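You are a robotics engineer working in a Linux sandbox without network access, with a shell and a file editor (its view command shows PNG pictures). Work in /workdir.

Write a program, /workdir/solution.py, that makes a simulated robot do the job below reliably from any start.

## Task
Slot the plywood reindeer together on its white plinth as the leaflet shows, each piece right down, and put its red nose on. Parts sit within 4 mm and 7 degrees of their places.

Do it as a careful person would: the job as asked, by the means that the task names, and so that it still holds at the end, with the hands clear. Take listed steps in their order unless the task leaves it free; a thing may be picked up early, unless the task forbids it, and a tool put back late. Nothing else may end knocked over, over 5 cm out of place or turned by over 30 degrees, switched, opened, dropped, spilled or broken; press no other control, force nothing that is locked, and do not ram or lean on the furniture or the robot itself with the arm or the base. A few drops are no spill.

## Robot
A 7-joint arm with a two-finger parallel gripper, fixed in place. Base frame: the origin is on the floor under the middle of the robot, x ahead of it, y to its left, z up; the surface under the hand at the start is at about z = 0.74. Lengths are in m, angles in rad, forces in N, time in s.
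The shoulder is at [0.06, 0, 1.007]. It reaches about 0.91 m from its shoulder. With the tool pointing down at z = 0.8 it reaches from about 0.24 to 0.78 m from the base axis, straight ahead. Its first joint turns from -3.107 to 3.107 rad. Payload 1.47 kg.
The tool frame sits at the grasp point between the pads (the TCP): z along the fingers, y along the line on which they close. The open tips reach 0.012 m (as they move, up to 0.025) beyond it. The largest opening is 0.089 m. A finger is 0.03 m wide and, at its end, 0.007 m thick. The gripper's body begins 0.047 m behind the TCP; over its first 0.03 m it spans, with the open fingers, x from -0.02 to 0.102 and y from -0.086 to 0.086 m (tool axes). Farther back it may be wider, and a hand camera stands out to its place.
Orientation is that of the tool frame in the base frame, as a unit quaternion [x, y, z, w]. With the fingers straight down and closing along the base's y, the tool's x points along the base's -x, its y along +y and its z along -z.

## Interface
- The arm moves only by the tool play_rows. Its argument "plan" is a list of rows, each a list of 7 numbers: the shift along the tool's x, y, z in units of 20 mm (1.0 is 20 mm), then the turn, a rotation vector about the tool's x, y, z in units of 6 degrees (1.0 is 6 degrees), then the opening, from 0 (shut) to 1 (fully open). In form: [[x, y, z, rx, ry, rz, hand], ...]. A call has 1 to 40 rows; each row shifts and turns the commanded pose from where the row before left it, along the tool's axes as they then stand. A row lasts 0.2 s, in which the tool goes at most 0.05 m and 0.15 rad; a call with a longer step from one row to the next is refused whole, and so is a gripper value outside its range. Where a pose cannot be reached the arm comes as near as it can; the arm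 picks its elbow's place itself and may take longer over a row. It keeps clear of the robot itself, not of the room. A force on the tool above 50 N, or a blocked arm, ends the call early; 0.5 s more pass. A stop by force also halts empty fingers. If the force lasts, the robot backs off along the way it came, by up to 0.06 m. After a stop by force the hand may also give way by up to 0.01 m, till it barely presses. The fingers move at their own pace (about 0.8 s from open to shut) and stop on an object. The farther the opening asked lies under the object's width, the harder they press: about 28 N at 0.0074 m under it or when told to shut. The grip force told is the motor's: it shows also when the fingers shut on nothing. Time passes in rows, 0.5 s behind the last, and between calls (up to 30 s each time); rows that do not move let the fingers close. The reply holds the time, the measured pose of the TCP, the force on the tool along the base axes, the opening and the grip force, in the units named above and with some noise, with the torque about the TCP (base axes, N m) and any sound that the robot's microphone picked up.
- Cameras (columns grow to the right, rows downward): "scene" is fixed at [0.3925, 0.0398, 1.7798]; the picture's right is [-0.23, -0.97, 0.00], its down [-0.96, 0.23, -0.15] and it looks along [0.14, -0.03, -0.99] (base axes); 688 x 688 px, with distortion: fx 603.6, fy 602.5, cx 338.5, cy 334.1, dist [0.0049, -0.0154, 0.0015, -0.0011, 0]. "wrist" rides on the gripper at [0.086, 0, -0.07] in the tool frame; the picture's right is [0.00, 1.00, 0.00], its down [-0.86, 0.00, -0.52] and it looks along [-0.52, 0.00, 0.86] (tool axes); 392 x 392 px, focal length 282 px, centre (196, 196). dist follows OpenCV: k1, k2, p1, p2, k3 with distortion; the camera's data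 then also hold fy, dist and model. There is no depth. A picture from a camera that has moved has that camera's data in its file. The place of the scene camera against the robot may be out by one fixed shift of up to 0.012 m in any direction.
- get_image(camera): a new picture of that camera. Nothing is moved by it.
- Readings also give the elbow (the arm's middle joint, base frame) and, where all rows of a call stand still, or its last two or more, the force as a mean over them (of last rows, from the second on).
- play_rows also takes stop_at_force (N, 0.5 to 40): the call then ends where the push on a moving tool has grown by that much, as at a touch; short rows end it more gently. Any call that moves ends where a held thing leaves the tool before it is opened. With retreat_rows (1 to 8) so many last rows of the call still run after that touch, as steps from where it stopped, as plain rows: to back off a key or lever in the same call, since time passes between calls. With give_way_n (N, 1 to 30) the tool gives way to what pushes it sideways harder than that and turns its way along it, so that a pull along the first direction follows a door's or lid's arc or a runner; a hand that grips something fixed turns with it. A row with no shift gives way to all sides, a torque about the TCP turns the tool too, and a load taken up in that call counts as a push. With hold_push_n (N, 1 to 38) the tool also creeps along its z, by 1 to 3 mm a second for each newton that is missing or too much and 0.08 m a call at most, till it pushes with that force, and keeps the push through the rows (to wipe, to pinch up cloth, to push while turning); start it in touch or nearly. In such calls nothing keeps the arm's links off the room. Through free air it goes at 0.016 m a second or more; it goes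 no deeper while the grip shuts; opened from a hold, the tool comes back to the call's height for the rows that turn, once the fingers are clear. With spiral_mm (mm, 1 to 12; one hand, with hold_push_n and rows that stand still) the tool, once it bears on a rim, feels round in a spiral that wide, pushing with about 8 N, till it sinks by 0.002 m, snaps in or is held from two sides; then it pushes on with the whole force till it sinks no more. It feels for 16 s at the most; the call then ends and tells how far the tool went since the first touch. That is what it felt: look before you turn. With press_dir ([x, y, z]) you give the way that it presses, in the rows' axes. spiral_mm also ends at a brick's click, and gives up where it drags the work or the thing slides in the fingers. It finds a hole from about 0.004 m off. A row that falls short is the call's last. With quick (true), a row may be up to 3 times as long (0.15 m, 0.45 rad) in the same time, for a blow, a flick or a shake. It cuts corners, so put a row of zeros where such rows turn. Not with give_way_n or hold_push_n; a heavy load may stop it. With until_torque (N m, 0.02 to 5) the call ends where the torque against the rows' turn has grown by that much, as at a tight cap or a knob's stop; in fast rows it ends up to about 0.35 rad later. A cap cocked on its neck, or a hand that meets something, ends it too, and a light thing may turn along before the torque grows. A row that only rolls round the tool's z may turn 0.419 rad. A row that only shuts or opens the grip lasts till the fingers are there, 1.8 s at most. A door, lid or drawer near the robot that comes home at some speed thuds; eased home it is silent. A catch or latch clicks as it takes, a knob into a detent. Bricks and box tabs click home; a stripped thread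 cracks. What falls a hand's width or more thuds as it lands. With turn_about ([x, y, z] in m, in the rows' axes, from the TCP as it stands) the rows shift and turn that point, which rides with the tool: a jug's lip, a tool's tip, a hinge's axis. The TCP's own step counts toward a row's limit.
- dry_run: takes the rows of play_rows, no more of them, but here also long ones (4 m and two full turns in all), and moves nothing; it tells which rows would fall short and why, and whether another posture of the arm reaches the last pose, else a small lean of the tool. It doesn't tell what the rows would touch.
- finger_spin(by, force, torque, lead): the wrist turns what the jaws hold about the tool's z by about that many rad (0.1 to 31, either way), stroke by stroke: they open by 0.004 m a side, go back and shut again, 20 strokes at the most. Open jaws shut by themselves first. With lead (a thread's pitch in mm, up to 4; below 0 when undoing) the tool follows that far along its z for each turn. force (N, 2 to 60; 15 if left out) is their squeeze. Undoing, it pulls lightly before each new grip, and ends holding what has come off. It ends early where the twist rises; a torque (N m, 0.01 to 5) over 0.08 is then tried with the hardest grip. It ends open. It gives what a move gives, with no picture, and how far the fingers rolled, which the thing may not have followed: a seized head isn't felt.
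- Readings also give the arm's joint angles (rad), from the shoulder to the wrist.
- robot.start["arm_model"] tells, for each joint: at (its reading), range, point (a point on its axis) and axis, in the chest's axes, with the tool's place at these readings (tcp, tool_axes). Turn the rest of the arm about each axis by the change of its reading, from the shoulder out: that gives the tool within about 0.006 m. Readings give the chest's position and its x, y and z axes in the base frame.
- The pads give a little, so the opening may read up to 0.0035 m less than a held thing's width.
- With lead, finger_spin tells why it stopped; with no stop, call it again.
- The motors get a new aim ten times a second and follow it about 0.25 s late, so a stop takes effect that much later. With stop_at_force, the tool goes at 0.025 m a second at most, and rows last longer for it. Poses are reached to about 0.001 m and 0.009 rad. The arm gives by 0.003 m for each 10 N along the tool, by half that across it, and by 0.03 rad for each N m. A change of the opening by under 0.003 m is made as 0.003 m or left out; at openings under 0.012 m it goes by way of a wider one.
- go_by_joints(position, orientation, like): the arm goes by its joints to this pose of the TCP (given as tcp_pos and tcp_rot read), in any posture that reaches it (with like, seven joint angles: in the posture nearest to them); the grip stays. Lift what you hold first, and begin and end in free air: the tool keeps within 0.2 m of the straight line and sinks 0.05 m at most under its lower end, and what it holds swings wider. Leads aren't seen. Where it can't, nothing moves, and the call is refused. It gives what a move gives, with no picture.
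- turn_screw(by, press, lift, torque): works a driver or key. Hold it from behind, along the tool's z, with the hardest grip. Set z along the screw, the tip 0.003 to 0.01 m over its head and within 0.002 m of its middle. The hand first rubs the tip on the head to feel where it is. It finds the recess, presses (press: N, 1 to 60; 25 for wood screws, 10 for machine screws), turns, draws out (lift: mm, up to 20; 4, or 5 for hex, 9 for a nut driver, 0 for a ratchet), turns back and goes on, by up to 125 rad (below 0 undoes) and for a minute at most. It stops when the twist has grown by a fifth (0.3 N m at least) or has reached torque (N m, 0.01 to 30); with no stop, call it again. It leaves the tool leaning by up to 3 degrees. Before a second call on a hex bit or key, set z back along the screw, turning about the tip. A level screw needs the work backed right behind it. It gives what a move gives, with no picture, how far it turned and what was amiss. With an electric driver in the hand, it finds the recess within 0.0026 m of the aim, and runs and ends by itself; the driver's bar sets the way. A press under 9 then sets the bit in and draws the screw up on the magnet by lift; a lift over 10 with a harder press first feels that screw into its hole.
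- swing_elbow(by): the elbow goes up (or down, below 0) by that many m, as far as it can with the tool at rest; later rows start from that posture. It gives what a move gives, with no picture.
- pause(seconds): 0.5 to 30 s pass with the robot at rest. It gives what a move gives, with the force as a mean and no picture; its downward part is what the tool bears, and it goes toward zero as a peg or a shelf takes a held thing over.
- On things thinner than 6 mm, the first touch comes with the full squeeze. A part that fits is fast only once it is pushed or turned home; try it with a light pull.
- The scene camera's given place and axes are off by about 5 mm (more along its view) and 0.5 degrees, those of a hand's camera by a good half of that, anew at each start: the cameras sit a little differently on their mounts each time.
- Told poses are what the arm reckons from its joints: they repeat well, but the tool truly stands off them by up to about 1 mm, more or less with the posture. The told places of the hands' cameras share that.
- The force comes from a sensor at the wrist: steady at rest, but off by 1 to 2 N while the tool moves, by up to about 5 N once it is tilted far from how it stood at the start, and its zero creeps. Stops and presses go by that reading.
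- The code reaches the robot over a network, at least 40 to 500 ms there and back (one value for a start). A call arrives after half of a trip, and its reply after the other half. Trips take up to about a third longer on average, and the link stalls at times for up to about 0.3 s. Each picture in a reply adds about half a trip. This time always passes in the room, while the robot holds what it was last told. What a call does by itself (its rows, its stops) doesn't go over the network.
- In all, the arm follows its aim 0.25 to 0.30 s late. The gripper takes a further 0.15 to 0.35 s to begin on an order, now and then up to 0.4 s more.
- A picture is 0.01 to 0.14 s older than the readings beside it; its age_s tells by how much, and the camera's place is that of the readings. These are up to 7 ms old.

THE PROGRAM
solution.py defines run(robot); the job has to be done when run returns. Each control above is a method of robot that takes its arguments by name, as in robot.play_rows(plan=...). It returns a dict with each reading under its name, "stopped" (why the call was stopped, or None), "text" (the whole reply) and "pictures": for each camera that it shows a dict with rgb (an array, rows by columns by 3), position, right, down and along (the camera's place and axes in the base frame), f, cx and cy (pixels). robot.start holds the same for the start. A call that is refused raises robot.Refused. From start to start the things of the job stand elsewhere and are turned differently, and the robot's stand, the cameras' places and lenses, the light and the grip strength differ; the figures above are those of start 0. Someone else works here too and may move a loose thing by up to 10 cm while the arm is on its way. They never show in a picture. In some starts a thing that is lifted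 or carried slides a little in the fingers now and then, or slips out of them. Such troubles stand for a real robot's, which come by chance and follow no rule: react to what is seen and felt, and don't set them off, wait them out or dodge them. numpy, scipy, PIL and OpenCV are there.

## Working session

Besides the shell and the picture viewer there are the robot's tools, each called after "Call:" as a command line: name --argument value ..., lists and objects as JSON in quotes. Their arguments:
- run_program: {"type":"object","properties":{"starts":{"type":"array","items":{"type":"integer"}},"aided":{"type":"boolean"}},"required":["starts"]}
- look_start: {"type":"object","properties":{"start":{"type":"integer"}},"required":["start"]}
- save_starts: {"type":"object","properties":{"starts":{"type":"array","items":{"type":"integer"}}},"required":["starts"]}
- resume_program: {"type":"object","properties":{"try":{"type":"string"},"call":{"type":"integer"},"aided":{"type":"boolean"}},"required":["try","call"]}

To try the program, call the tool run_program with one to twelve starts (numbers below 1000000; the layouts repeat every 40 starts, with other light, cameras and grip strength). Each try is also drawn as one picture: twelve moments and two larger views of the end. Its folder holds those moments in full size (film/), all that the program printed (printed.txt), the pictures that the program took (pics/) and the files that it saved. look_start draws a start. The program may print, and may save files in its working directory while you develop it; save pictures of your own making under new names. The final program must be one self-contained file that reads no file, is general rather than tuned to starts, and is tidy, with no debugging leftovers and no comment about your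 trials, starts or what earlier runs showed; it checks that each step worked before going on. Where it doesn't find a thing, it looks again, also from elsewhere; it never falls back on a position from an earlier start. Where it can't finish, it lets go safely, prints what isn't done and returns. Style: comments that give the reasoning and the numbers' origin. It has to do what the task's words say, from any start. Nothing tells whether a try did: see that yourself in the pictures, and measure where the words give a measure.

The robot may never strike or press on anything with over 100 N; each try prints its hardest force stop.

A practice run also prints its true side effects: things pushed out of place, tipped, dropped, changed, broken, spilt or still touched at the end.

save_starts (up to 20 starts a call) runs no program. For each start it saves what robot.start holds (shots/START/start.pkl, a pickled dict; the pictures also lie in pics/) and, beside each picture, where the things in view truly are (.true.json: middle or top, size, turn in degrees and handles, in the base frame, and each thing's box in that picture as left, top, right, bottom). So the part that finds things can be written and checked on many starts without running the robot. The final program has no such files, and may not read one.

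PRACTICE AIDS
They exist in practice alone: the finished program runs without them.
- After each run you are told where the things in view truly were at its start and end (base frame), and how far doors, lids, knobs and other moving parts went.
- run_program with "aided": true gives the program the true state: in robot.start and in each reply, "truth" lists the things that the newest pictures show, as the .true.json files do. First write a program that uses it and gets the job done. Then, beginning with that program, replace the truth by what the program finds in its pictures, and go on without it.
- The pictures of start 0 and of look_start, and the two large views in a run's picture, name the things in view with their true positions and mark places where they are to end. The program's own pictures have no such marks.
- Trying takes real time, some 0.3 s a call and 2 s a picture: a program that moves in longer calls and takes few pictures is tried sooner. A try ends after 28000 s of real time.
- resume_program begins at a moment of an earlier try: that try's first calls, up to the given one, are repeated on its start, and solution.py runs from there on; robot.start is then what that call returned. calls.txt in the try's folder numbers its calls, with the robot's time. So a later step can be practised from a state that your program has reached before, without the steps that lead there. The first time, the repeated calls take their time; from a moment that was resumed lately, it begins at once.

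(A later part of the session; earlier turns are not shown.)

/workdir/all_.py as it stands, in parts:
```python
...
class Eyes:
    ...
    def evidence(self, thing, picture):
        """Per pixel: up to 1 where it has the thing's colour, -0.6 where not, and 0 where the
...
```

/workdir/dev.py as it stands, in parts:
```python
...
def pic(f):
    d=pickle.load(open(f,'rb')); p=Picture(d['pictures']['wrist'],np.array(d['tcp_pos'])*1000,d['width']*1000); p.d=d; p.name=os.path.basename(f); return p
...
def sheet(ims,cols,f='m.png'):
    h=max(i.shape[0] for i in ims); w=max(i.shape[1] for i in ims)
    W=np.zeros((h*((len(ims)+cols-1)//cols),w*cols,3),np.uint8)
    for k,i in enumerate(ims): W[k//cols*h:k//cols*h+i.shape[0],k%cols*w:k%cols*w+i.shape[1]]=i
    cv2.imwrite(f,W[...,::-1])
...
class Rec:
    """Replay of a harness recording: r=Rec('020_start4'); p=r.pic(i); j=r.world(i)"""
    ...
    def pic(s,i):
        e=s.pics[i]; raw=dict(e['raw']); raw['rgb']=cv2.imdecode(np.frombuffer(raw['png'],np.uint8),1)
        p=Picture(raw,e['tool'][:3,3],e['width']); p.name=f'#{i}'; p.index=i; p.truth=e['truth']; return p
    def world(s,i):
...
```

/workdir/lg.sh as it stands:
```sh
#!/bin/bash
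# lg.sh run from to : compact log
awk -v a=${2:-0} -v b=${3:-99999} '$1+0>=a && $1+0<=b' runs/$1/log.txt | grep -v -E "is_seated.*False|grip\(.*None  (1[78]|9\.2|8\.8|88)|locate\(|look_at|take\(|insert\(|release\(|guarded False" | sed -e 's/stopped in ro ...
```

```bash
cd /workdir && grep -n -E "choose|Slipped|FORCED|RAISED|put_aside|push" runs/032_start15/log.txt | cut -c1-230 | sed -e 's/  */ /g' | head -60
```

```text
20: 61.4 c30 choose(front legs) -> <SEAT grip(w9 c0 tip[ 0. 0. 45.] z[ 0. 0. -10.]) to [581.9 -35.8 831.7] spin3 lean0> 
48: 136.8 c74 choose(front legs) -> <SEAT grip(w59 c52 tip[ 0. -10. 72.1] z[ 0. 5. -9.]) to [581.8 -56.4 853.3] spin-85 lean30> 
81: 219.2 c107 choose(hind legs) -> <SEAT grip(w9 c0 tip[-0. 0. 45.] z[ -0. 0. -10.]) to [583.1 54.6 833.3] spin-5 lean0> 
109: 292.9 c151 choose(hind legs) -> <SEAT grip(w59 c52 tip[-0. 2.6 72.5] z[-0. -9. -4.]) to [583. 75.9 844.3] spin83 lean68> 
138: 369.4 c196 choose(hind legs) -> <SEAT grip(w59 c60 tip[ 0. -2.6 68.5] z[ 0. 9. -4.]) to [582.7 75.8 839.9] spin83 lean68> 
179: 463.7 c235 choose(body) -> <SEAT grip(w9 c0 tip[ 2. 0. 21.] z[ 0. 0. -10.]) to [581.5 7.4 867.1] spin90 lean0> 
212: 530.9 c267 choose(saddle) -> <SEAT grip(w9 c6 tip[21.3 0. 14.2] z[ -2. 0. -10.]) to [607.1 17.6 880.9] spin-2 lean10> 
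245: 596.5 c299 choose(ears) -> <SEAT grip(w9 c0 tip[-23. 0. 11.5] z[ -0. 0. -10.]) to [558.7 -50.4 962.4] spin5 lean0> 
274: 677.7 c343 choose(ears) -> <REST grip(w9 c12 tip[ 0. 0. 32.] z[ 0. 0. 10.]) to [ 403.4 -290.1 769.2] spin-109 lean8> (5.7s) 
298: 730.3 c368 choose(ears) -> <REST grip(w9 c80 tip[15.3 0. 13.6] z[ 0. 0. 10.]) to [ 415.9 -297.6 783.6] spin11 lean1> (5.4s) 
321: 779.3 c393 choose(ears) -> <REST grip(w9 c80 tip[15.3 0. 13.6] z[ 0. 0. 10.]) to [ 411.3 -302.9 783.6] spin-18 lean1> (4.1s) 
344: 826.8 c418 choose(ears) -> <REST grip(w9 c80 tip[15.3 0. 13.6] z[ 0. 0. 10.]) to [ 414. -300.3 783.6] spin-4 lean0> (4.0s) 
367: 873.1 c443 choose(ears) -> <REST grip(w9 c80 tip[15.3 0. 13.6] z[ 0. 0. 10.]) to [ 413.8 -300.5 783.6] spin-4 lean0> (4.1s) 
390: 918.3 c468 choose(ears) -> <REST grip(w9 c80 tip[15.3 0. 13.6] z[ 0. 0. 10.]) to [ 413.9 -300.5 783.6] spin-4 lean0> (4.0s) 
413: 963.7 c493 choose(ears) -> <REST grip(w9 c80 tip[15.3 0. 13.6] z[ 0. 0. 10.]) to [ 413.8 -300.5 783.6] spin-4 lean0> (3.9s) 
436:1008.5 c518 choose(ears) -> <REST grip(w9 c80 tip[15.3 0. 13.6] z[ 0. 0. 10.]) to [ 413.8 -300.5 783.6] spin-4 lean0> (4.0s) 
459:1053.7 c543 choose(ears) -> <REST grip(w9 c80 tip[15.3 0. 13.6] z[ 0. 0. 10.]) to [ 413.7 -300.6 783.6] spin-5 lean0> (3.9s) 
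482:1098.8 c568 choose(ears) -> <REST grip(w9 c80 tip[15.3 0. 13.6] z[ 0. 0. 10.]) to [ 413.8 -300.6 783.6] spin-5 lean0> (4.2s) 
506:1143.8 c593 choose(ears) -> <REST grip(w9 c80 tip[15.3 0. 13.6] z[ 0. 0. 10.]) to [ 413.6 -300.7 783.6] spin-5 lean0> (4.2s) 
529:1189.3 c618 choose(ears) -> <REST grip(w9 c80 tip[15.3 0. 13.6] z[ 0. 0. 10.]) to [ 413.5 -300.9 783.6] spin-6 lean0> (4.0s) 
552:1234.3 c643 choose(ears) -> <REST grip(w9 c80 tip[15.3 0. 13.6] z[ 0. 0. 10.]) to [ 413.5 -300.9 783.6] spin-6 lean0> (4.0s) 
575:1279.5 c668 choose(ears) -> <REST grip(w9 c80 tip[15.3 0. 13.6] z[ 0. 0. 10.]) to [ 413.5 -300.9 783.6] spin-6 lean0> (3.5s) 
598:1324.0 c693 choose(ears) -> <REST grip(w9 c80 tip[15.3 0. 13.6] z[ 0. 0. 10.]) to [ 413.5 -300.8 783.6] spin-6 lean0> (3.5s) 
621:1368.5 c718 choose(ears) -> <REST grip(w9 c80 tip[15.3 0. 13.6] z[ 0. 0. 10.]) to [ 413.3 -301.1 783.6] spin-7 lean0> (3.5s) 
644:1413.0 c743 choose(ears) -> <REST grip(w9 c80 tip[15.3 0. 13.6] z[ 0. 0. 10.]) to [ 413.4 -301. 783.6] spin-7 lean0> (3.6s) 
667:1457.7 c768 choose(ears) -> <REST grip(w9 c80 tip[15.3 0. 13.6] z[ 0. 0. 10.]) to [ 413.3 -301.1 783.6] spin-7 lean0> (3.7s) 
681:1483.2 c782 set_down RAISED Slipped('the piece slipped out of the fingers')
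699:1535.3 c814 choose(ears) -> <REST grip(w9 c80 tip[15.3 0. 13.6] z[ 0. 0. 10.]) to [ 413.4 -301. 783.6] spin-7 lean0> (3.9s) 
722:1580.2 c839 choose(ears) -> <REST grip(w9 c80 tip[15.3 0. 13.6] z[ 0. 0. 10.]) to [ 413.3 -301. 783.6] spin-7 lean0> (4.0s) 
745:1625.4 c864 choose(ears) -> <REST grip(w9 c80 tip[15.3 0. 13.6] z[ 0. 0. 10.]) to [ 413.3 -301.1 783.5] spin-7 lean0> (3.7s) 
768:1669.9 c889 choose(ears) -> <REST grip(w9 c80 tip[15.3 0. 13.6] z[ 0. 0. 10.]) to [ 413.2 -301.1 783.6] spin-7 lean0> (3.5s) 
791:1714.3 c914 choose(ears) -> <REST grip(w9 c80 tip[15.3 0. 13.6] z[ 0. 0. 10.]) to [ 413.2 -301.1 783.6] spin-7 lean0> (3.4s) 
814:1758.4 c939 choose(ears) -> <REST grip(w9 c80 tip[15.3 0. 13.6] z[ 0. 0. 10.]) to [ 413.3 -301. 783.6] spin-7 lean0> (3.6s) 
837:1803.0 c964 choose(ears) -> <REST grip(w9 c80 tip[15.3 0. 13.6] z[ 0. 0. 10.]) to [ 413.4 -301. 783.5] spin-6 lean0> (3.6s) 
860:1847.8 c989 choose(ears) -> <REST grip(w9 c80 tip[15.3 0. 13.6] z[ 0. 0. 10.]) to [ 413.5 -300.8 783.6] spin-6 lean0> (3.9s) 
883:1892.9 c1014 choose(ears) -> <REST grip(w9 c80 tip[15.3 0. 13.6] z[ 0. 0. 10.]) to [ 413.5 -300.8 783.6] spin-6 lean0> (3.6s) 
906:1937.7 c1039 choose(ears) -> <REST grip(w9 c80 tip[15.3 0. 13.6] z[ 0. 0. 10.]) to [ 413.4 -301. 783.5] spin-6 lean0> (3.7s) 
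929:1982.7 c1064 choose(ears) -> <REST grip(w9 c80 tip[15.3 0. 13.6] z[ 0. 0. 10.]) to [ 413.5 -300.9 783.5] spin-6 lean0> (3.9s) 
952:2027.6 c1089 choose(ears) -> <REST grip(w9 c80 tip[15.3 0. 13.6] z[ 0. 0. 10.]) to [ 413.6 -300.8 783.5] spin-6 lean0> (4.0s) 
975:2072.7 c1114 choose(ears) -> <REST grip(w9 c80 tip[15.3 0. 13.6] z[ 0. 0. 10.]) to [ 413.6 -300.8 783.5] spin-6 lean0> (3.7s) 
998:2117.6 c1139 choose(ears) -> <REST grip(w9 c80 tip[15.3 0. 13.6] z[ 0. 0. 10.]) to [ 413.5 -300.9 783.6] spin-6 lean0> (4.2s) 
1021:2162.7 c1164 choose(ears) -> <REST grip(w9 c80 tip[15.3 0. 13.6] z[ 0. 0. 10.]) to [ 413.4 -301. 783.5] spin-7 lean0> (4.5s) 
1045:2208.2 c1189 choose(ears) -> <REST grip(w9 c80 tip[15.3 0. 13.6] z[ 0. 0. 10.]) to [ 413.4 -300.9 783.5] spin-6 lean0> (4.1s) 
1068:2253.1 c1214 choose(ears) -> <REST grip(w9 c80 tip[15.3 0. 13.6] z[ 0. 0. 10.]) to [ 413.4 -301. 783.5] spin-6 lean0> (4.0s) 
1091:2298.2 c1239 choose(ears) -> <REST grip(w9 c80 tip[15.3 0. 13.6] z[ 0. 0. 10.]) to [ 413.4 -301. 783.5] spin-6 lean0> (4.2s) 
1115:2343.8 c1264 choose(ears) -> <REST grip(w9 c80 tip[15.3 0. 13.6] z[ 0. 0. 10.]) to [ 413.4 -300.9 783.5] spin-6 lean0> (4.2s) 
1138:2389.0 c1289 choose(ears) -> <REST grip(w9 c80 tip[15.3 0. 13.6] z[ 0. 0. 10.]) to [ 413.4 -301. 783.6] spin-7 lean0> (4.4s) 
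1161:2434.2 c1314 choose(ears) -> <REST grip(w9 c80 tip[15.3 0. 13.6] z[ 0. 0. 10.]) to [ 413.4 -301. 783.5] spin-7 lean0> (4.0s) 
1184:2479.7 c1339 choose(ears) -> <REST grip(w9 c80 tip[15.3 0. 13.6] z[ 0. 0. 10.]) to [ 413.5 -300.9 783.5] spin-6 lean0> (4.1s) 
1207:2525.1 c1364 choose(ears) -> <REST grip(w9 c80 tip[15.3 0. 13.6] z[ 0. 0. 10.]) to [ 413.5 -300.9 783.5] spin-6 lean0> (4.1s) 
1230:2571.1 c1389 choose(ears) -> <REST grip(w9 c80 tip[15.3 0. 13.6] z[ 0. 0. 10.]) to [ 413.3 -301.1 783.6] spin-7 lean0> (4.1s) 
1253:2616.1 c1414 choose(ears) -> <REST grip(w9 c80 tip[15.3 0. 13.6] z[ 0. 0. 10.]) to [ 413.2 -301.1 783.6] spin-7 lean0> (4.1s) 
1276:2661.1 c1439 choose(ears) -> <REST grip(w9 c80 tip[15.3 0. 13.6] z[ 0. 0. 10.]) to [ 413.3 -301.1 783.6] spin-7 lean0> (4.2s) 
1299:2707.0 c1464 choose(ears) -> <REST grip(w9 c80 tip[15.3 0. 13.6] z[ 0. 0. 10.]) to [ 413.3 -301. 783.6] spin-7 lean0> (4.1s) 
1322:2751.9 c1489 choose(ears) -> <REST grip(w9 c80 tip[15.3 0. 13.6] z[ 0. 0. 10.]) to [ 413.4 -300.9 783.6] spin-7 lean0> (4.0s) 
1345:2796.8 c1514 choose(ears) -> <REST grip(w9 c80 tip[15.3 0. 13.6] z[ 0. 0. 10.]) to [ 413.4 -301. 783.6] spin-7 lean0> (3.9s) 
1368:2841.7 c1539 choose(ears) -> <REST grip(w9 c80 tip[15.3 0. 13.6] z[ 0. 0. 10.]) to [ 413.4 -301. 783.5] spin-7 lean0> (3.8s) 
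1391:2886.5 c1564 choose(ears) -> <REST grip(w9 c80 tip[15.3 0. 13.6] z[ 0. 0. 10.]) to [ 413.4 -301. 783.5] spin-7 lean0> (3.6s) 
1414:2931.0 c1589 choose(ears) -> <REST grip(w9 c80 tip[15.3 0. 13.6] z[ 0. 0. 10.]) to [ 413.5 -300.9 783.5] spin-6 lean0> (3.7s) 
1437:2975.8 c1614 choose(ears) -> <REST grip(w9 c80 tip[15.3 0. 13.6] z[ 0. 0. 10.]) to [ 413.4 -300.9 783.5] spin-6 lean0> (3.7s) 
```

```bash
cd /workdir && ./lg.sh 032_start15 60 740 210 | grep -v -E "^ *[0-9.]+ c[0-9]+ +fit " | head -90
```

```text
 61.4 c29 locate -> None front legs: [567.2 274.8 800.5] yaw-179.8 tilt0.2 err[ 0.2 -0.2 0.5] T:yaw-90.0 tilt0
 61.4 c30 choose(front legs) -> <SEAT grip(w9 c0 tip[ 0. 0. 45.] z[ 0. 0. -10.]) to [581.9 -35.8 831.7] spin3 lean0> 
 76.0 c37 grip(0) -> None 8.7
 79.0 c39 take -> True 
 79.0 c40 track(front legs) -> #10 slid[ 0. 0. -0.] [ 0.1 -0. -0. ] front legs*: [566.6 275.2 825.6] yaw179.9 tilt0.4 err[-0.4 0.2 0.6] T:yaw-90.0 tilt0
 79.0 c42 !stopped row 9: the held thing left the tool [0. 0.4 0.1]
 85.1 c43 look_round()
 124.8 c67 survey() -> [#11 #12 #13 #14 #15 #16] 
 124.8 c67 search(front legs, [#11 #12 #13 #14 #15 #16]) -> 0.95 (1.4s) front legs: [579.1 150. 769.1] yaw179.9 tilt71.7 err[ 0.1 -1. 1.1] T:yaw-90.0 tilt73
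 136.8 c73 locate -> None front legs: [579.5 150.4 768. ] yaw-180.0 tilt73.6 err[ 0.5 -0.6 0. ] T:yaw-90.0 tilt73
 136.8 c74 choose(front legs) -> <SEAT grip(w59 c52 tip[ 0. -10. 72.1] z[ 0. 5. -9.]) to [581.8 -56.4 853.3] spin-85 lean30> 
 139.6 c75 grip(68.00) -> None 68.3
 152.7 c81 grip(0) -> None 59.1
 155.6 c83 take -> True 
 155.6 c84 track(front legs) -> #21 slid[ 0.1 0. -0.1] [ 0.2 -0. 0.1] front legs*: [579.2 150.8 794. ] yaw-179.6 tilt71.0 err[ 0.2 -0.2 2. ] T:yaw-90.0 tilt73
 168.1 c88 track(front legs) -> #22 slid[-0.1 0.1 -0.1] [0.1 0.1 0.1] front legs*: [581.8 -35.6 835.6] yaw-0.1 tilt0.4 err[-0.2 -1.6 0.6] T:yaw90.0 tilt2
 170.4 c90 !stopped row 4: the force on the tool changed by as much as was asked [-0.6 0.1 0.7]
 172.1 c90 guarded True off [ 0.5 -0.2 13.1] [-0.6 0.1 0.7]
 190.6 c91 feel_for_hole() -> None [583.2 -56. 853.5]
 192.8 c92 grip(68.10) -> None 68.0
 207.0 c100 locate -> None front legs: [583.3 -36. 814.6] yaw-0.6 tilt0.4 err[ 0.3 -1. 0.6] T:yaw90.0 tilt0
 207.0 c100 is_seated(front legs) -> True 
 219.2 c106 locate -> None hind legs: [567. 335. 800.4] yaw0.1 tilt0.2 err[-0. -0. 0.4] T:yaw-90.0 tilt0
 219.2 c107 choose(hind legs) -> <SEAT grip(w9 c0 tip[-0. 0. 45.] z[ -0. 0. -10.]) to [583.1 54.6 833.3] spin-5 lean0> 
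 233.9 c114 grip(0) -> None 8.7
 236.9 c116 take -> True 
 236.9 c117 track(hind legs) -> #29 slid[-0. 0. -0.] [-0.1 0.1 -0. ] hind legs*: [566.7 335. 825.5] yaw0.3 tilt0.5 err[-0.3 -0. 0.5] T:yaw-90.0 tilt0
 236.9 c119 !stopped row 16: the held thing left the tool [-0.1 0. 0.6]
 244.2 c120 look_round()
 280.1 c144 survey() -> [#30 #31 #32 #33 #34 #35] 
 280.1 c144 search(hind legs, [#30 #31 #32 #33 #34 #35]) -> 0.99 (1.8s) hind legs: [581.5 93.3 780.4] yaw-5.3 tilt90.2 err[-0.5 -0.7 1.4] T:yaw-66.0 tilt90
 292.9 c150 locate -> None hind legs: [581.9 94.1 779.8] yaw-5.3 tilt90.3 err[-0.1 0.1 0.8] T:yaw-66.0 tilt90
 292.9 c151 choose(hind legs) -> <SEAT grip(w59 c52 tip[-0. 2.6 72.5] z[-0. -9. -4.]) to [583. 75.9 844.3] spin83 lean68> 
 295.9 c152 grip(68.00) -> None 68.0
 307.1 c158 grip(0) -> None 59.6
 310.1 c160 take -> True 
 310.1 c161 track(hind legs) -> #40 slid[ 0. -0. 0.] [-0. 0. 0.1] hind legs*: [581.7 93.9 804.8] yaw-4.9 tilt91.2 err[-0.3 -0.1 0.8] T:yaw-8.0 tilt90
 310.1 c163 !stopped row 4: the held thing left the tool [-0.2 0. 0.6]
 314.7 c164 grip(56.60) -> None 56.3
 317.0 c165 look_round()
 356.4 c189 survey() -> [#41 #42 #43 #44 #45 #46] 
 356.4 c189 search(hind legs, [#41 #42 #43 #44 #45 #46]) -> 0.99 (2.0s) hind legs: [579.9 89.5 780.6] yaw175.8 tilt89.8 err[-0.1 -0.5 1.6] T:yaw-27.0 tilt90
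 369.4 c195 locate -> None hind legs: [580.3 89.7 779.7] yaw175.9 tilt90.4 err[ 0.3 -0.3 0.7] T:yaw-27.0 tilt90
 369.4 c196 choose(hind legs) -> <SEAT grip(w59 c60 tip[ 0. -2.6 68.5] z[ 0. 9. -4.]) to [582.7 75.8 839.9] spin83 lean68> 
 372.2 c197 grip(68.00) -> None 68.0
 383.6 c203 grip(0) -> None 59.9
 386.6 c205 take -> True 
 386.6 c206 track(hind legs) -> #51 slid[ 0. 0. -0.] [-0. -0. -0.] hind legs*: [580.7 90.9 804.8] yaw176.2 tilt91.2 err[-0.3 -0.1 0.8] T:yaw174.0 tilt90
 396.2 c210 track(hind legs) -> #52 slid[-0. 0. 0.1] [ 0.1 -0. -0. ] hind legs*: [582.7 53.6 836.4] yaw179.9 tilt0.5 err[-0.3 0.6 0.4] T:yaw-90.0 tilt2
 398.6 c212 !stopped row 4: the force on the tool changed by as much as was asked [0. 0.3 0.7]
 400.3 c212 guarded True off [ 0.3 -0.7 13.3] [0. 0.3 0.7]
 417.9 c213 feel_for_hole() -> None [579.4 78.6 851.5]
 419.8 c215 track(hind legs) -> #53 slid[-2.1 -0. 2.1] [ 5. -0.1 -0. ] hind legs*: [577.8 54.5 833.9] yaw179.0 tilt5.2 err[-0.2 0.5 0.9] T:yaw-91.0 tilt6
 422.1 c217 !stopped row 4: the force on the tool changed by as much as was asked [0.2 0.8 0.8]
 423.9 c217 guarded True off [ 0.4 -0.5 14.2] [0.2 0.8 0.8]
 423.9 c218 !stopped row 3: it sank and bears again, or is held from two sides [0. 0.8 1. ]
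 430.1 c218 feel_for_hole() -> None [580.9 73.2 842.2]
 431.6 c219 grip(68.60) -> None 68.3
 446.6 c227 locate -> None hind legs: [581. 54.7 814.6] yaw-179.7 tilt0.3 err[0. 0.7 0.6] T:yaw-90.0 tilt0
 446.6 c227 is_seated(hind legs) -> True 
 463.7 c234 locate -> None body: [696.6 261.7 813.1] yaw-89.9 tilt0.0 err[-0.4 -0.3 1.1] T:yaw-90.0 tilt0
 463.7 c235 choose(body) -> <SEAT grip(w9 c0 tip[ 2. 0. 21.] z[ 0. 0. -10.]) to [581.5 7.4 867.1] spin90 lean0> 
 481.7 c244 take -> True 
 481.7 c245 track(body) -> #60 slid[ 0.1 -0. -0. ] [ 0.1 -0.1 -0. ] body*: [697.1 260.7 837.6] yaw-90.3 tilt0.3 err[ 0.1 -1.3 1.6] T:yaw-90.0 tilt0
 490.9 c249 track(body) -> #61 slid[ 0.1 -0. -0. ] [ 0. -0.1 -0. ] body*: [582.3 -13.8 939.4] yaw-89.8 tilt0.2 err[ 0.3 -0.8 1.4] T:yaw-90.0 tilt0
 515.0 c260 locate -> None body: [581.5 -13.5 885. ] yaw-90.0 tilt0.1 err[-0.5 -0.5 1. ] T:yaw-90.0 tilt0
 515.0 c260 is_seated(body) -> True 
 530.9 c266 locate -> None saddle: [ 567.1 -244.9 772.5] yaw0.5 tilt0.4 err[0.1 0.1 0.5] T:yaw-90.0 tilt0
 530.9 c267 choose(saddle) -> <SEAT grip(w9 c6 tip[21.3 0. 14.2] z[ -2. 0. -10.]) to [607.1 17.6 880.9] spin-2 lean10> 
 545.4 c274 grip(0) -> None 8.7
 548.3 c276 take -> True 
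 548.3 c277 track(saddle) -> #68 slid[-0. 0. -0.] [0. 0. 0.] saddle*: [ 567. -244.8 798.1] yaw0.9 tilt0.4 err[-0. 0.2 1.1] T:yaw-89.0 tilt0
 558.1 c281 track(saddle) -> #69 slid[0.3 0.1 1.3] [ 0.1 -2. 0.1] saddle*: [581.9 16.8 911.2] yaw0.2 tilt2.1 err[-0.1 -0.2 1.2] T:yaw-90.0 tilt2
 582.7 c292 locate -> None saddle: [581.7 17.3 865.9] yaw-0.1 tilt0.0 err[-0.3 0.3 0.9] T:yaw-90.0 tilt0
 582.7 c292 is_seated(saddle) -> True 
 596.5 c298 locate -> None ears: [ 567.1 -310.4 764.6] yaw-0.1 tilt1.0 err[ 0.1 -0.4 0.6] T:yaw-90.0 tilt0
 596.5 c299 choose(ears) -> <SEAT grip(w9 c0 tip[-23. 0. 11.5] z[ -0. 0. -10.]) to [558.7 -50.4 962.4] spin5 lean0> 
 613.3 c308 take -> True 
 613.3 c309 track(ears) -> #76 slid[ 0. -0. 8.5] [-0. 0. 0.1] ears*: [ 567.3 -309.6 781.2] yaw1.0 tilt1.2 err[3.3 0.4 3.2] T:yaw-89.0 tilt2
 613.3 c311 !stopped row 15: the held thing left the tool [-0.5 0.2 0.3]
 613.3 c311 !sound ['heard: thud']
 620.9 c312 look_round()
 659.8 c336 survey() -> [#77 #78 #79 #80 #81 #82] 
 659.8 c336 search(ears, [#77 #78 #79 #80 #81 #82]) -> 0.98 (1.5s) ears: [ 467.5 -217.8 762. ] yaw-174.3 tilt172.1 err[-0.5 -0.8 2. ] T:yaw-84.0 tilt172
 677.7 c342 locate -> None ears: [ 467.9 -217.3 761.5] yaw-174.5 tilt172.3 err[-0.1 -0.3 1.5] T:yaw-84.0 tilt172
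 677.7 c343 choose(ears) -> <REST grip(w9 c12 tip[ 0. 0. 32.] z[ 0. 0. 10.]) to [ 403.4 -290.1 769.2] spin-109 lean8> (5.7s) 
 697.6 c350 grip(0) -> None 8.7
 700.5 c352 take -> True 
 700.5 c353 track(ears) -> #87 slid[ 0. -0. 0.] [ 0. 0. -0.] ears*: [ 467.8 -216.5 786.5] yaw-174.3 tilt172.0 err[-0.2 0.5 1.5] T:yaw-84.0 tilt172
 707.8 c355 set_down(ears, <REST grip(w9 c12 tip[ 0. 0. 32.] z[ 0. 0. 10.]) to [ 403.4 -290.1 769.2] spin-109 lean8>)
```

```bash
cd /workdir && cat t26.py; ./lg.sh 032_start22 0 99999 200 | grep -v -E "^ *[0-9.]+ c[0-9]+ +fit " | sed -n '/choose(ears)/,/choose(antlers)/p' | head -70
```

```text
# flat-lying pieces at random places: what does the planner offer?
from fake import *
rng=np.random.default_rng(int(sys.argv[1])); N=int(sys.argv[2]); mode=sys.argv[3]
from collections import Counter
for k in map(int,sys.argv[4]):
    c=Counter(); t0=time.time()
    for n in range(N):
        px,py=[(582,-90),(582,10),(582,110),(632,60)][n%4]
        board,plinth,pieces,things=world(px,py,k); p=pieces[k]
        S=Space(board,plinth,[t for t in things[1:] if t is not p],SH)
        while True:
            xy=np.array([px,py])+(rng.normal(size=2)*[130,200]+[-20,(150 if k<3 else -150)] if mode=='t' else rng.uniform(-1,1,2)*[130,170])
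            tilt=rng.choice([-90,90]) if p.flat else rng.choice([0,56,88,126,146])
            T=pose((*xy,0),z=rng.uniform(0,360),x=tilt)@pose(-p.middle)
            pts=apply(T,p.skin); fl=pts[:,2]-S.heights(pts)
            if np.ptp(fl)>1 or not 200<xy[0]<800 or norm(xy)>800: continue
            p.pose=raised(T,fl.max()-pts[:,2].min())
            if S.gap(apply(p.pose,p.core),3)>2.5: break
        chain=[]; at=(p.place-[px,py,0]).round()
        for _ in range(8):
            S.at_need=False; tr=next(Planner(p,S).transfers(),None)
            if tr is None:
                S.at_need=True; tr=next(Planner(p,S).transfers(),None)
                if tr: chain.append('!'); print('  need',p.name,at,tell(p,tr,Planner(p,S)))
            if tr is None:
                t1=time.time(); pu=next(Planner(p,S).pushes(),None)
                if pu:
                    d=(pu[1]-pu[0])[:3,3]; p.pose=pose(d-3*unit(d))@p.pose; h=S.heights(p.place[None])[0]
                    if h>20: p.pose=raised(p.pose,(4.5 if p.flat else 10.5)-h)
                    print('  push',p.name,at,d.round(),desc(pu[0]),round(time.time()-t1,1)); chain.append('P'); continue
            if tr is None: chain.append('NONE'); print(p.name,'none at',at,px,py,int(heading(p.pose[:3,0])),chain); break
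            t=angle_between(tr.target[:3,2],UP)
            chain.append((f'S{tr.grip.width:.0f}' if tr.seats else f'r{t:.0f}' if p.flat else 'r'))
            if tr.seats: break
            p.pose=tr.target
            if not p.flat and t<28: p.pose=pose(p.place*[1,1,0]+[0,0,740])
        if not p.flat: chain.insert(0,str(tilt))
        c[' '.join(chain)]+=1
    print(p.name,dict(sorted(c.items())),round((time.time()-t0)/N,1),flush=True)
 263.3 c159 choose(ears) -> <SEAT grip(w9 c0 tip[-23. 0. 11.5] z[ 0. 0. -10.]) to [654.3 -0.7 962.9] spin0 lean0> 
 275.8 c168 take -> True 
 275.8 c169 track(ears) -> #42 slid[-0. -0. -0.] [-0. -0.1 0. ] ears*: [ 618. -260.3 790.7] yaw-179.5 tilt1.0 err[ 1. -0.3 1.7] T:yaw-90.0 tilt0
 283.9 c173 track(ears) -> #43 slid[ 0. -0.8 6.5] [-0. 0. -0.3] ears*: [630.6 -0.4 969. ] yaw179.5 tilt0.6 err[ 6.6 0.6 19. ] T:yaw-90.0 tilt15
 285.5 c175 !stopped row 4: the force on the tool changed by as much as was asked [-0.6 0.3 -0.2]
 286.8 c175 guarded True off [ 1.3 -0.1 31.4] [-0.6 0.3 -0.2]
 288.4 c177 track(ears) -> #44 slid[ 0.2 -0.7 4.7] [ 0. 3. -0.4] ears*: [631.3 -1.6 978.7] yaw179.9 tilt3.4 err[ 9.3 0.4 15.7] T:yaw-90.0 tilt9
 290.3 c179 !stopped row 4: the force on the tool changed by as much as was asked [-0.3 0.6 -0.5]
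 291.6 c179 guarded True off [ 0.4 0.3 27.4] [-0.3 0.6 -0.5]
 293.2 c181 track(ears) -> #45 slid[ 1.2 -0.1 6.9] [-0. 10. -0.3] ears*: [633.1 -2.5 974. ] yaw-179.9 tilt7.0 err[12.1 -0.5 11. ] T:yaw-90.0 tilt3
 294.9 c183 !stopped row 5: the force on the tool changed by as much as was asked [-0.3 0.9 -0.6]
 296.5 c183 guarded True off [-0.1 0.3 23.2] [-0.3 0.9 -0.6]
 298.1 c185 track(ears) -> #46 slid[ 1.2 -0. 6.4] [ 0. 10. -0.2] ears*: [632.1 -2.6 973.2] yaw179.8 tilt0.5 err[13.1 -0.6 9.2] T:yaw-90.0 tilt6
 299.8 c187 !stopped row 5: the force on the tool changed by as much as was asked [-0.6 0.5 -0.5]
 301.4 c187 guarded True off [-0.1 -0.2 23. ] [-0.6 0.5 -0.5]
 303.0 c189 track(ears) -> #47 slid[1.1 0. 5.1] [ 0. 8. -0.1] ears*: [632.3 0.6 974.1] yaw179.8 tilt2.4 err[13.3 -0.4 9.1] T:yaw-90.0 tilt8
 304.5 c191 !stopped row 5: the force on the tool changed by as much as was asked [-0.2 0.2 -0.5]
 306.2 c191 guarded True off [-0.5 -0.4 22.5] [-0.2 0.2 -0.5]
 307.8 c193 track(ears) -> #48 slid[ 0.7 -0. 4.3] [ 0. 7. -0.] ears*: [633.3 -0.1 973.7] yaw180.0 tilt1.4 err[13.3 -0.1 9.7] T:yaw-90.0 tilt7
 309.5 c195 !stopped row 5: the force on the tool changed by as much as was asked [-0.5 0.4 -0.1]
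 311.1 c195 guarded True off [ 0.2 -0.3 22.7] [-0.5 0.4 -0.1]
 312.6 c196 insert RAISED Setback('the ears does not go into its slot')
 312.6 c196 put_aside(ears)
 317.0 c200 track(ears) -> #49 slid[ 0.6 -0.1 3.7] [-0. 7. 0.1] ears*: [ 537.9 0.6 1075.4] yaw-179.9 tilt7.0 err[11.9 -0.4 11.4] T:yaw-90.0 tilt1
 317.0 c201 track(ears) -> #50 slid[ 0.6 -0.1 3.7] [-0. 7. 0.1] ears*: [ 537.9 0.6 1075.4] yaw-179.9 tilt7.0 err[11.9 -0.4 11.4] T:yaw-90.0 tilt1
 321.0 c203 set_down(ears, <REST grip(w9 c0 tip[-21.8 0.1 12.8] z[ 1. 0. -10.]) to [ 471.8 -251.6 782.5] spin-2 lean0>)
 321.0 c204 track(ears) -> #51 slid[ 0.6 -0.1 3.8] [0. 7. 0.] ears*: [ 452.6 -240.4 796.5] yaw150.2 tilt7.2 err[10.6 -6.4 11.5] T:yaw-120.0 tilt1
 322.8 c206 !stopped row 8: the force on the tool changed by as much as was asked [-0.3 0.4 -0.6]
 324.9 c206 guarded True off [0.9 0.1 8.8] [-0.3 0.4 -0.6]
 328.1 c208 look_round()
 357.2 c232 survey() -> [#52 #53 #54 #55 #56 #57] 
 367.2 c238 search(ears, [#58 #59]) -> 0.98 ears: [ 442.8 -234.8 757.1] yaw150.0 tilt0.9 err[ 0.8 -0.8 2.1] T:yaw-120.0 tilt0
 375.9 c244 locate -> None (1.5s) ears: [ 442.6 -234.6 757. ] yaw150.0 tilt1.3 err[ 0.6 -0.6 2. ] T:yaw-120.0 tilt0
 375.9 c245 choose(ears) -> <SEAT grip(w9 c0 tip[-23. 0. 11.5] z[ 0. 0. -10.]) to [653.4 -1.6 962.8] spin-0 lean0> 
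 388.6 c254 take -> True 
 388.6 c255 track(ears) -> #64 slid[ 0. 0. -0.] [ 0. -0.1 0. ] ears*: [ 443.2 -234.8 782.8] yaw149.9 tilt1.0 err[ 1.2 -0.8 1.8] T:yaw-120.0 tilt1
 397.1 c259 track(ears) -> #65 slid[ 0. 0. -0.] [-0. -0. 0.1] ears*: [630.3 -1.6 973.6] yaw179.6 tilt0.2 err[ 0.3 -0.6 1.6] T:yaw-91.0 tilt0
 415.0 c270 locate -> None ears: [631.7 -0.6 941.9] yaw179.1 tilt1.0 err[0.7 0.4 1.9] T:yaw-91.0 tilt0
 415.0 c270 is_seated(ears) -> True 
 426.0 c276 locate -> None antlers: [ 617.4 -130.7 796.4] yaw179.9 tilt0.3 err[ 0.4 -0.7 2.4] T:yaw-90.0 tilt0
 426.0 c277 choose(antlers) -> <SEAT grip(w9 c6 tip[22. 0. 32.] z[ 0. 0. -10.]) to [609.7 -24.7 980. ] spin2 lean0> 
```

```bash
cd /workdir && ./lg.sh 032_start24 0 99999 200 | sed -n '/is_seated(ears)/,/choose(nose)/p' | head -50;  ./lg.sh 032_start20 0 99999 200 | grep -v -E "^ *[0-9.]+ c[0-9]+ +fit " | grep -A32 "left the tool" | head -50
```

```text
 348.2 c185 is_seated(ears) -> True 
 348.2 c185 locate RAISED Setback('the antlers was not found')
 351.2 c186 look_round()
 386.1 c210 survey() -> [#46 #47 #48 #49 #50 #51] 
 386.1 c210 fit plinth+++++ [#46 #47 #48 #49 #50 #51] 0.85 moved[-0.7 0.5 0.5 0. 0. 0.1]
 386.1 c210 fit body [#46 #47 #48 #49 #50 #51] 0.88 moved[-0. -0. 0. 0. -0.1 0.1]
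 386.1 c210 fit body [#46 #47 #48 #49 #50 #51] 0.88 moved[-0. -0.1 0.1 0. -0.1 -0. ]
 386.1 c210 fit front legs [#46 #47 #48 #49 #50 #51] 0.92 moved[-0.5 -0.2 -1.2 0. -0.1 0. ]
 386.1 c210 fit hind legs [#46 #47 #48 #49 #50 #51] 0.99 moved[-0. -0.2 -0.9 0.1 0.2 0.1]
 386.1 c210 search(antlers, [#46 #47 #48 #49 #50 #51]) -> 0.75 (2.3s) antlers: [ 566. -179.4 795.3] yaw-179.8 tilt0.3 err[-1. 0.6 1.3] T:yaw-90.0 tilt0
 386.1 c210 fit saddle [#46 #47 #48 #49 #50 #51] 0.91 moved[-0.2 0.4 -0.8 0. 0. -0.1]
 386.1 c210 fit ears [#46 #47 #48 #49 #50 #51] 0.90 moved[-0.1 -0.2 -0.4 0.9 0.1 -0.2]
 386.1 c210 fit nose [#46 #47 #48 #49 #50 #51] 0.99 moved[-0.2 -0.1 0.1 0. -0. 0. ]
 402.6 c216 fit antlers [#52 #53] 0.62 moved[ 0.7 -1.3 -0.2 0.5 -0. -0.3]
 402.6 c216 locate -> None antlers: [ 566.7 -180.7 795.1] yaw179.9 tilt0.2 err[-0.3 -0.7 1.1] T:yaw-90.0 tilt0
 402.6 c217 choose(antlers) -> <SEAT grip(w9 c6 tip[22. 0. 32.] z[ 0. 0. -10.]) to [559.2 -74.5 979.1] spin7 lean0> 
 411.8 c221 fit antlers [#54] 0.87 moved[ 0. 0.3 0. -0.3 -0.2 0. ]
 420.1 c225 fit antlers [#55] 0.88 moved[ 0.1 0.3 0.1 0. -0.2 -0.3]
 422.8 c226 take -> True 
 422.8 c227 fit antlers [#56] 0.81 moved[ 0. -0. -0. -0. -0. -0.]
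 422.8 c227 track(antlers) -> #56 slid[ 0. -0. -0.] [-0. -0. -0.] antlers*: [ 566.7 -180.8 820.2] yaw-179.9 tilt0.2 err[-0.3 -0.8 1.2] T:yaw-90.0 tilt0
 431.3 c231 fit antlers [#57] 0.94 moved[ 0. -0.1 -0. -0.1 -0. 0.1]
 431.3 c231 track(antlers) -> #57 slid[ 0. -0.1 -0. ] [-0.1 -0. 0.1] antlers*: [ 581.9 -73.4 1003.2] yaw-180.0 tilt0.2 err[-0.1 -0.4 0.2] T:yaw-90.0 tilt0
 431.3 c231 fit plinth+++++ [#57] 0.87 moved[ 0.8 -0.4 -0. -0. 0. -0. ]
 431.3 c231 fit body [#57] 0.90 moved[ 0.1 -0. 0.1 -0.1 -0. -0. ]
 455.1 c242 fit plinth+++++ [#58 #59] 0.81 moved[-0.1 -0.2 -0.3 0. -0. -0. ]
 455.1 c242 fit body [#58 #59] 0.83 moved[-0. -0.2 -0.1 0.1 0. 0. ]
 455.1 c242 fit antlers [#58 #59] 0.84 moved[-0.3 0.3 0.3 0.3 0.1 -0.2]
 455.1 c242 locate -> None antlers: [582.1 -74.6 968.1] yaw179.6 tilt0.1 err[ 0.1 -0.6 1.1] T:yaw-90.0 tilt0
 455.1 c242 is_seated(antlers) -> True 
 467.0 c248 fit nose [#60 #61] 0.91 moved[ 0.5 -1.2 0.4 -0. 0. 0. ]
 467.0 c248 locate -> None nose: [ 686.7 -215.9 767. ] yaw-30.1 tilt0.0 err[-0.3 -0.9 1. ] T:yaw-90.0 tilt0
 467.0 c249 choose(nose) -> <SEAT grip(w21 c0 tip[ 0. -0. 1.5] z[ 0. -0. -10.]) to [ 581.9 -112.6 951.8] spin-79 lean0> 
 526.2 c283 is_seated(ears) -> True 
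 526.2 c283 fit antlers [#68 #69 #70] 0.76 moved[ 0.1 -0.1 -0.1 -0.5 -0.2 0. ]
 526.2 c283 is_seated(antlers) -> True 
 526.2 c283 fit nose [#68 #69 #70] 0.84 moved[ 0.1 -0.7 0.1 0. 0. 0. ]
 526.2 c283 is_seated(nose) -> True 
 526.2 c283 inspect -> True (1.1s) 
 526.2 c283 finish()
 533.4 c286 END cpu 28
 285.7 c136 !stopped row 7: the held thing left the tool [ 0. 0.4 -0.1]
 288.6 c136 take RAISED Slipped('the piece slipped out of the fingers')
 291.0 c137 look_round()
 330.2 c161 survey() -> [#34 #35 #36 #37 #38 #39] 
 330.2 c161 search(saddle, [#34 #35 #36 #37 #38 #39]) -> 0.96 (1.8s) saddle: [ 611.1 -218.9 762.4] yaw-175.7 tilt100.4 err[-1.9 0.1 3.4] T:yaw90.0 tilt105
 344.3 c167 locate -> None saddle: [ 613.2 -218.3 760.9] yaw-176.7 tilt104.4 err[0.2 0.7 1.9] T:yaw90.0 tilt105
 344.3 c168 choose(saddle) -> <REST grip(w57 c52 tip[-0. -0.9 20.1] z[-0. 10. 3.]) to [ 456.7 -234.9 767.8] spin72 lean15> (3.8s) 
 351.3 c169 grip(66.40) -> None 66.6
 367.2 c175 grip(0) -> None 58.1
 370.3 c177 take -> True 
 370.3 c178 track(saddle) -> #44 slid[-0.2 -0. 0.2] [-0.3 -0.1 0.1] saddle*: [ 611.8 -219.8 786.7] yaw-176.9 tilt105.0 err[-0.2 0.2 1.7] T:yaw90.0 tilt105
 377.4 c180 set_down(saddle, <REST grip(w57 c52 tip[-0. -0.9 20.1] z[-0. 10. 3.]) to [ 456.7 -234.9 767.8] spin72 lean15>)
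 377.4 c181 track(saddle) -> #45 slid[-0.5 0. 0.7] [-0.2 -0.2 0.2] saddle*: [ 450.9 -242.5 786. ] yaw135.1 tilt89.8 err[-0.1 -0.5 2. ] T:yaw-102.0 tilt90
 380.1 c183 !stopped row 11: the force on the tool changed by as much as was asked [ 0.3 -0.2 0. ]
 383.2 c183 guarded True off [ 0.7 0.4 -0.1] [ 0.3 -0.2 0. ]
 384.8 c184 grip(67.10) -> None 67.3
 397.9 c192 locate -> None saddle: [ 450.7 -239.4 746.3] yaw134.6 tilt89.9 err[-0.3 0.6 2.3] T:yaw-110.0 tilt90
 397.9 c193 choose(saddle) -> <SEAT grip(w57 c52 tip[ 0. -10. 3.1] z[ 0. 5. -9.]) to [628.9 87.8 864.9] spin82 lean30> 
 401.1 c194 grip(66.40) -> None 66.6
 416.9 c200 grip(0) -> None 58.1
 420.1 c202 take -> True 
 420.1 c203 track(saddle) -> #50 slid[-0. 0. 0.] [ 0. 0. -0.] saddle*: [ 451.7 -240.7 771.2] yaw134.1 tilt89.1 err[-0.3 -0.7 2.2] T:yaw-28.0 tilt90
 432.2 c207 track(saddle) -> #51 slid[-0.4 0. 0.6] [-0.9 -0.1 0.1] saddle*: [629.6 65.4 913.1] yaw-179.9 tilt1.2 err[-0.4 0.4 2.1] T:yaw-90.0 tilt4
 440.2 c210 grip(67.10) -> None 66.6
 454.7 c218 locate -> None saddle: [631.2 67.4 867.6] yaw179.8 tilt0.2 err[ 0.2 -0.6 2.6] T:yaw-90.0 tilt0
 454.7 c218 is_seated(saddle) -> True 
 468.8 c224 locate -> None ears: [ 616.7 -260.5 766.1] yaw0.1 tilt1.7 err[-0.3 -0.5 2.1] T:yaw-90.0 tilt0
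 468.8 c225 choose(ears) -> <SEAT grip(w9 c0 tip[-23. 0. 11.5] z[ -0. 0. -10.]) to [607.9 -0.7 963.1] spin-0 lean0> 
 485.9 c234 take -> True 
 485.9 c235 track(ears) -> #58 slid[-0. -0. -0.] [-0. 0. 0.] ears*: [ 617.1 -260.4 790.4] yaw0.5 tilt1.6 err[ 0.1 -0.4 1.4] T:yaw-89.0 tilt1
 495.8 c239 track(ears) -> #59 slid[ 0. -0.1 0. ] [-0. 0. 0.] ears*: [632.1 -0.2 974.3] yaw-0.2 tilt0.3 err[ 0.1 -0.2 1.3] T:yaw-90.0 tilt0
 521.8 c250 locate -> None ears: [630.8 -0.9 942.5] yaw-0.2 tilt1.4 err[-0.2 0.1 2.5] T:yaw-90.0 tilt0
 521.8 c250 is_seated(ears) -> True 
```

```bash
cd /workdir && cat dev.py v.py; head -12 runs/032_start24/log.txt | cut -c1-200; for s in 15 16 18 19 20 22 23 24; do grep -h -E "search\(antlers|fit antlers" runs/032_start$s/log.txt | head -2 | sed -e 's/  */ /g' | cut -c1-110; done
```

```text
import pickle,glob,re,sys,time,os
def source(parts):
    s=''.join(open(f'/workdir/src/{p}.py').read() for p in parts)
    return s
PARTS=['a_geom','b_kit','c_vision','d_arm','e_plan','f_job']
open('/workdir/all_.py','w').write(source(PARTS))
exec(compile(source(PARTS),'/workdir/all_.py','exec'))
np.set_printoptions(precision=2,suppress=True,linewidth=170)
def pic(f):
    d=pickle.load(open(f,'rb')); p=Picture(d['pictures']['wrist'],np.array(d['tcp_pos'])*1000,d['width']*1000); p.d=d; p.name=os.path.basename(f); return p
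def overlay(E,p,things,sc=3,reach=2):
    im=cv2.resize((255*(p.rgb/255)**0.8).astype(np.uint8),None,fx=sc,fy=sc,interpolation=cv2.INTER_CUBIC)
    for t in things:
        if t.pose is None or not t.shapes: continue
        pts,px,n,rim=E.visible_edges(t,p)
        if not len(pts): continue
        off,tr=E.find_edges(p,t.colour,px,n,rim,reach)
        for q,o,w,r in zip(px,off,tr,rim):
            c=((0,255,0) if r else (0,255,255)) if (abs(o)<1 and w>(0.2 if r else 0.1)) else ((255,0,255) if r else (0,0,255))
            cv2.circle(im,tuple(np.round(((q+0.5)*sc-0.5)*16).astype(int)),12 if sc>1.5 else 4,c,-1,cv2.LINE_AA,4)
    im=np.ascontiguousarray(im[::-1,::-1]); cv2.putText(im,getattr(p,'name',''),(4,14),0,0.5,(255,255,0)); return im
def sheet(ims,cols,f='m.png'):
    h=max(i.shape[0] for i in ims); w=max(i.shape[1] for i in ims)
    W=np.zeros((h*((len(ims)+cols-1)//cols),w*cols,3),np.uint8)
    for k,i in enumerate(ims): W[k//cols*h:k//cols*h+i.shape[0],k%cols*w:k%cols*w+i.shape[1]]=i
    cv2.imwrite(f,W[...,::-1])
def rect(E,p,T,ur,vr,sc=6,y=0,gamma=0.7,step=10):
    U,V=np.meshgrid(np.arange(ur[0],ur[1],1/sc),np.arange(vr[1],vr[0],-1/sc))
    X=apply(T,np.stack([U,0*U+y,V],-1).reshape(-1,3)); q=E.project(p,X).reshape(*U.shape,2)
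    im=np.clip(read(p.rgb,q,cv2.INTER_CUBIC),0,255)
    from vis0 import grid
    return grid(im,ur,vr,sc,step,gamma)

class Rec:
    """Replay of a harness recording: r=Rec('020_start4'); p=r.pic(i); j=r.world(i)"""
    def __init__(s,name):
        d=pickle.load(open(f'/workdir/runs/{name}/rec.pkl','rb')); s.pics=d['pics']; s.final=d['final']; s.shoulder=d['shoulder']; s.name=name
    def pic(s,i):
        e=s.pics[i]; raw=dict(e['raw']); raw['rgb']=cv2.imdecode(np.frombuffer(raw['png'],np.uint8),1)
        p=Picture(raw,e['tool'][:3,3],e['width']); p.name=f'#{i}'; p.index=i; p.truth=e['truth']; return p
    def world(s,i):
        st=s.pics[i]['state'] if i<len(s.pics) else s.final; e=s.pics[min(i,len(s.pics)-1)]
        class A(Arm):
            def __init__(a): a.shoulder=s.shoulder; a.opening=e['width']
            pose=e['tool']; width=e['width']
            def can_follow(a,path): return True
        j=Job.__new__(Job); real=globals()['Arm']; globals()['Arm']=lambda r:A()
        try: j.__init__(None)
        finally: globals()['Arm']=real
        if 'leaflet' in st['things']: j.eyes.things.append(make_leaflet(j.board))
        if st['racks']: j.eyes.things.append(Thing('racks','board',[],[Prism(o,t,f) for o,t,f in st['racks']]))
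        for t in [j.board,*j.eyes.things]: t.pose,t.held=st['things'][t.name]
        for t in j.eyes.things:
            if t.name in ('racks','leaflet'): t.pose=j.board.pose
        j.eyes.mount=st['mount']; j.eyes.white=st['white']; j.by={t.name:t for t in [j.board,*j.eyes.things]}
        j.seated=[j.by[n] for n in st['seated']]
        return j
    def view(s,i,after=None,names=None,sc=1.5):
        j=s.world(i+1 if after is None else after); p=s.pic(i)
        return overlay(j.eyes,p,[t for t in j.eyes.things if names is None or t.name in names],sc)
from dev import *
r=Rec(sys.argv[1]); cols=int(sys.argv[2]); sc=float(sys.argv[3]); ims=[]
for a in sys.argv[4:]:
    i,_,k=a.partition(':'); ims.append(r.view(int(i),int(k) if k.isdigit() else None,[] if k=='-' else None,sc))
sheet(ims,cols)
   0.0 c0   look_round()
   5.7 c3     grip(88.80) -> None  88.7
  35.1 c23   survey() -> [#0 #1 #2 #3 #4 #5]  
  35.1 c23   fit fingers [#0] 1.00 moved[-2.5  0.  -1.4 -0.  -0.1 -0. ]
  35.1 c23   fit plinth [#0 #1 #2 #3 #4 #5] 0.99 moved[ 1.3  0.6 -1.8 -0.  -0.  -0. ]
  35.1 c23   fit board [#0 #1 #2 #3 #4 #5] 0.99 moved[ 2.2  0.5  0.   0.   0.  -0.1]
  35.1 c23   search(body, [#0 #1 #2 #3 #4 #5]) -> 0.81 (1.8s) body: [696.8 261.8 813. ] yaw-90.0 tilt0.6 err[-0.2 -0.2  1. ] T:yaw-90.0 tilt0
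  35.1 c23   search(front legs, [#0 #1 #2 #3 #4 #5]) -> 0.80 (1.4s) front legs: [566.6 275.1 801.1] yaw0.1 tilt0.1 err[-0.4  0.1  1.1] T:yaw-90.0 tilt0
  35.1 c23   search(hind legs, [#0 #1 #2 #3 #4 #5]) -> 0.85 (1.4s) hind legs: [566.6 335.1 801.2] yaw0.1 tilt0.1 err[-0.4  0.1  1.2] T:yaw-90.0 tilt0
  35.1 c23   search(antlers, [#0 #1 #2 #3 #4 #5]) -> 0.03 (2.3s) antlers: [588.1  -8.8 810.7] yaw105.7 tilt73.0 err[ 21.1 171.2  16.7] T:yaw-90.0 tilt0
  35.1 c23   search(saddle, [#0 #1 #2 #3 #4 #5]) -> 0.84 (1.4s) saddle: [ 565.9 -244.7  773.7] yaw-0.3 tilt0.2 err[-1.1  0.3  1.7] T:yaw-90.0 tilt0
  35.1 c23   search(ears, [#0 #1 #2 #3 #4 #5]) -> 0.84 (1.2s) ears: [ 566.2 -309.9  764.1] yaw-0.0 tilt0.3 err[-0.8  0.1  0.1] T:yaw-90.0 tilt0
 38.3 c23 search(antlers, [#0 #1 #2 #3 #4 #5]) -> 0.78 (1.8s) antlers: [ 566.6 -180.7 795.8] yaw-0.1 tilt0.1 e
 124.8 c67 fit antlers [#11 #12 #13 #14 #15 #16] 0.84 moved[ 0. 0. -0.2 -0. -0.1 0.1]
 29.1 c23 search(antlers, [#0 #1 #2 #3 #4 #5]) -> 0.79 (1.7s) antlers: [ 565.7 -281. 795.6] yaw179.9 tilt0.1 e
 235.1 c127 fit antlers [#30 #31] 0.82 moved[ 2. 0.1 0.1 0.1 -0.1 0.2]
 30.6 c23 search(antlers, [#0 #1 #2 #3 #4 #5]) -> 0.80 (1.8s) antlers: [ 566.2 -180. 795.6] yaw-179.9 tilt0.0 
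 223.8 c126 fit antlers [#30 #31] 0.78 moved[1.4 0.5 0.4 0.1 0.1 0.1]
 29.2 c23 search(antlers, [#0 #1 #2 #3 #4 #5]) -> 0.81 (1.7s) antlers: [ 566. -180.3 795.3] yaw-179.9 tilt0.2 
 213.2 c126 fit antlers [#30 #31] 0.77 moved[1.3 0.3 0.3 0.1 0.3 0.1]
 37.8 c23 search(antlers, [#0 #1 #2 #3 #4 #5]) -> 0.65 (1.8s) antlers: [ 614.6 -129.5 797.9] yaw-179.9 tilt0.4
 268.4 c126 fit antlers [#30 #31] 0.61 moved[ 1.9 -1.5 -0.9 0.1 0.1 0.1]
 27.9 c23 search(antlers, [#0 #1 #2 #3 #4 #5]) -> 0.72 (1.8s) antlers: [ 615.5 -130.3 798. ] yaw180.0 tilt0.3 
 208.0 c126 fit antlers [#30 #31] 0.68 moved[ 1.6 -0.9 -1.6 0.5 0.2 -0.1]
 29.4 c23 search(antlers, [#0 #1 #2 #3 #4 #5]) -> 0.78 (1.8s) antlers: [ 617.3 -179.5 795.6] yaw-180.0 tilt0.1
 219.4 c126 fit antlers [#30 #31] 0.72 moved[-0.2 -1.4 0.6 0.3 -0. -0.1]
 35.1 c23 search(antlers, [#0 #1 #2 #3 #4 #5]) -> 0.03 (2.3s) antlers: [588.1 -8.8 810.7] yaw105.7 tilt73.0 er
 386.1 c210 search(antlers, [#46 #47 #48 #49 #50 #51]) -> 0.75 (2.3s) antlers: [ 566. -179.4 795.3] yaw-179.8 
```

```bash
cd /workdir && cat > t29.py <<'E'
from dev import *
r=Rec(sys.argv[1]); ids=list(map(int,sys.argv[2].split(','))); j=r.world(ids[-1]+1); E=j.eyes
print(E.white)
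p=j.by['antlers']; ims=[]
for n in ('saddle','ears','nose','racks'):
    if len(sys.argv)>3 and n in j.by: j.by[n].pose=None
for i in ids:
    pc=r.pic(i); ev=E.evidence(p,pc)
    a=pc.rgb.astype(np.uint8)[::-1,::-1]; b=np.dstack([(np.clip((ev+0.6)/1.6,0,1)*255).astype(np.uint8)]*3)[::-1,::-1]
    ims+=[a,b]
sheet(ims,4)
E
python3 t29.py 032_start24 0,1,2,3 x
```

```text
[0.03 0.09]Traceback (most recent call last):
    m, n = a.shape[-2:]
    ^^^^
ValueError: not enough values to unpack (expected 2, got 0)

During handling of the above exception, another exception occurred:

Traceback (most recent call last):
  File "/workdir/t29.py", line 8, in <module>
    pc=r.pic(i); ev=E.evidence(p,pc)
                    ~~~~~~~~~~^^^^^^
  File "/workdir/all_.py", line 637, in evidence
    return (1.6 * share - 0.6) * free * self.on_table(picture)
                                        ~~~~~~~~~~~~~^^^^^^^^^
  File "/workdir/all_.py", line 624, in on_table
    camera = inv(self.board.pose) @ picture.tool @ self.mount
             ~~~^^^^^^^^^^^^^^^^^
numpy.linalg.LinAlgError: 0-dimensional array given. Array must be at least two-dimensional
```

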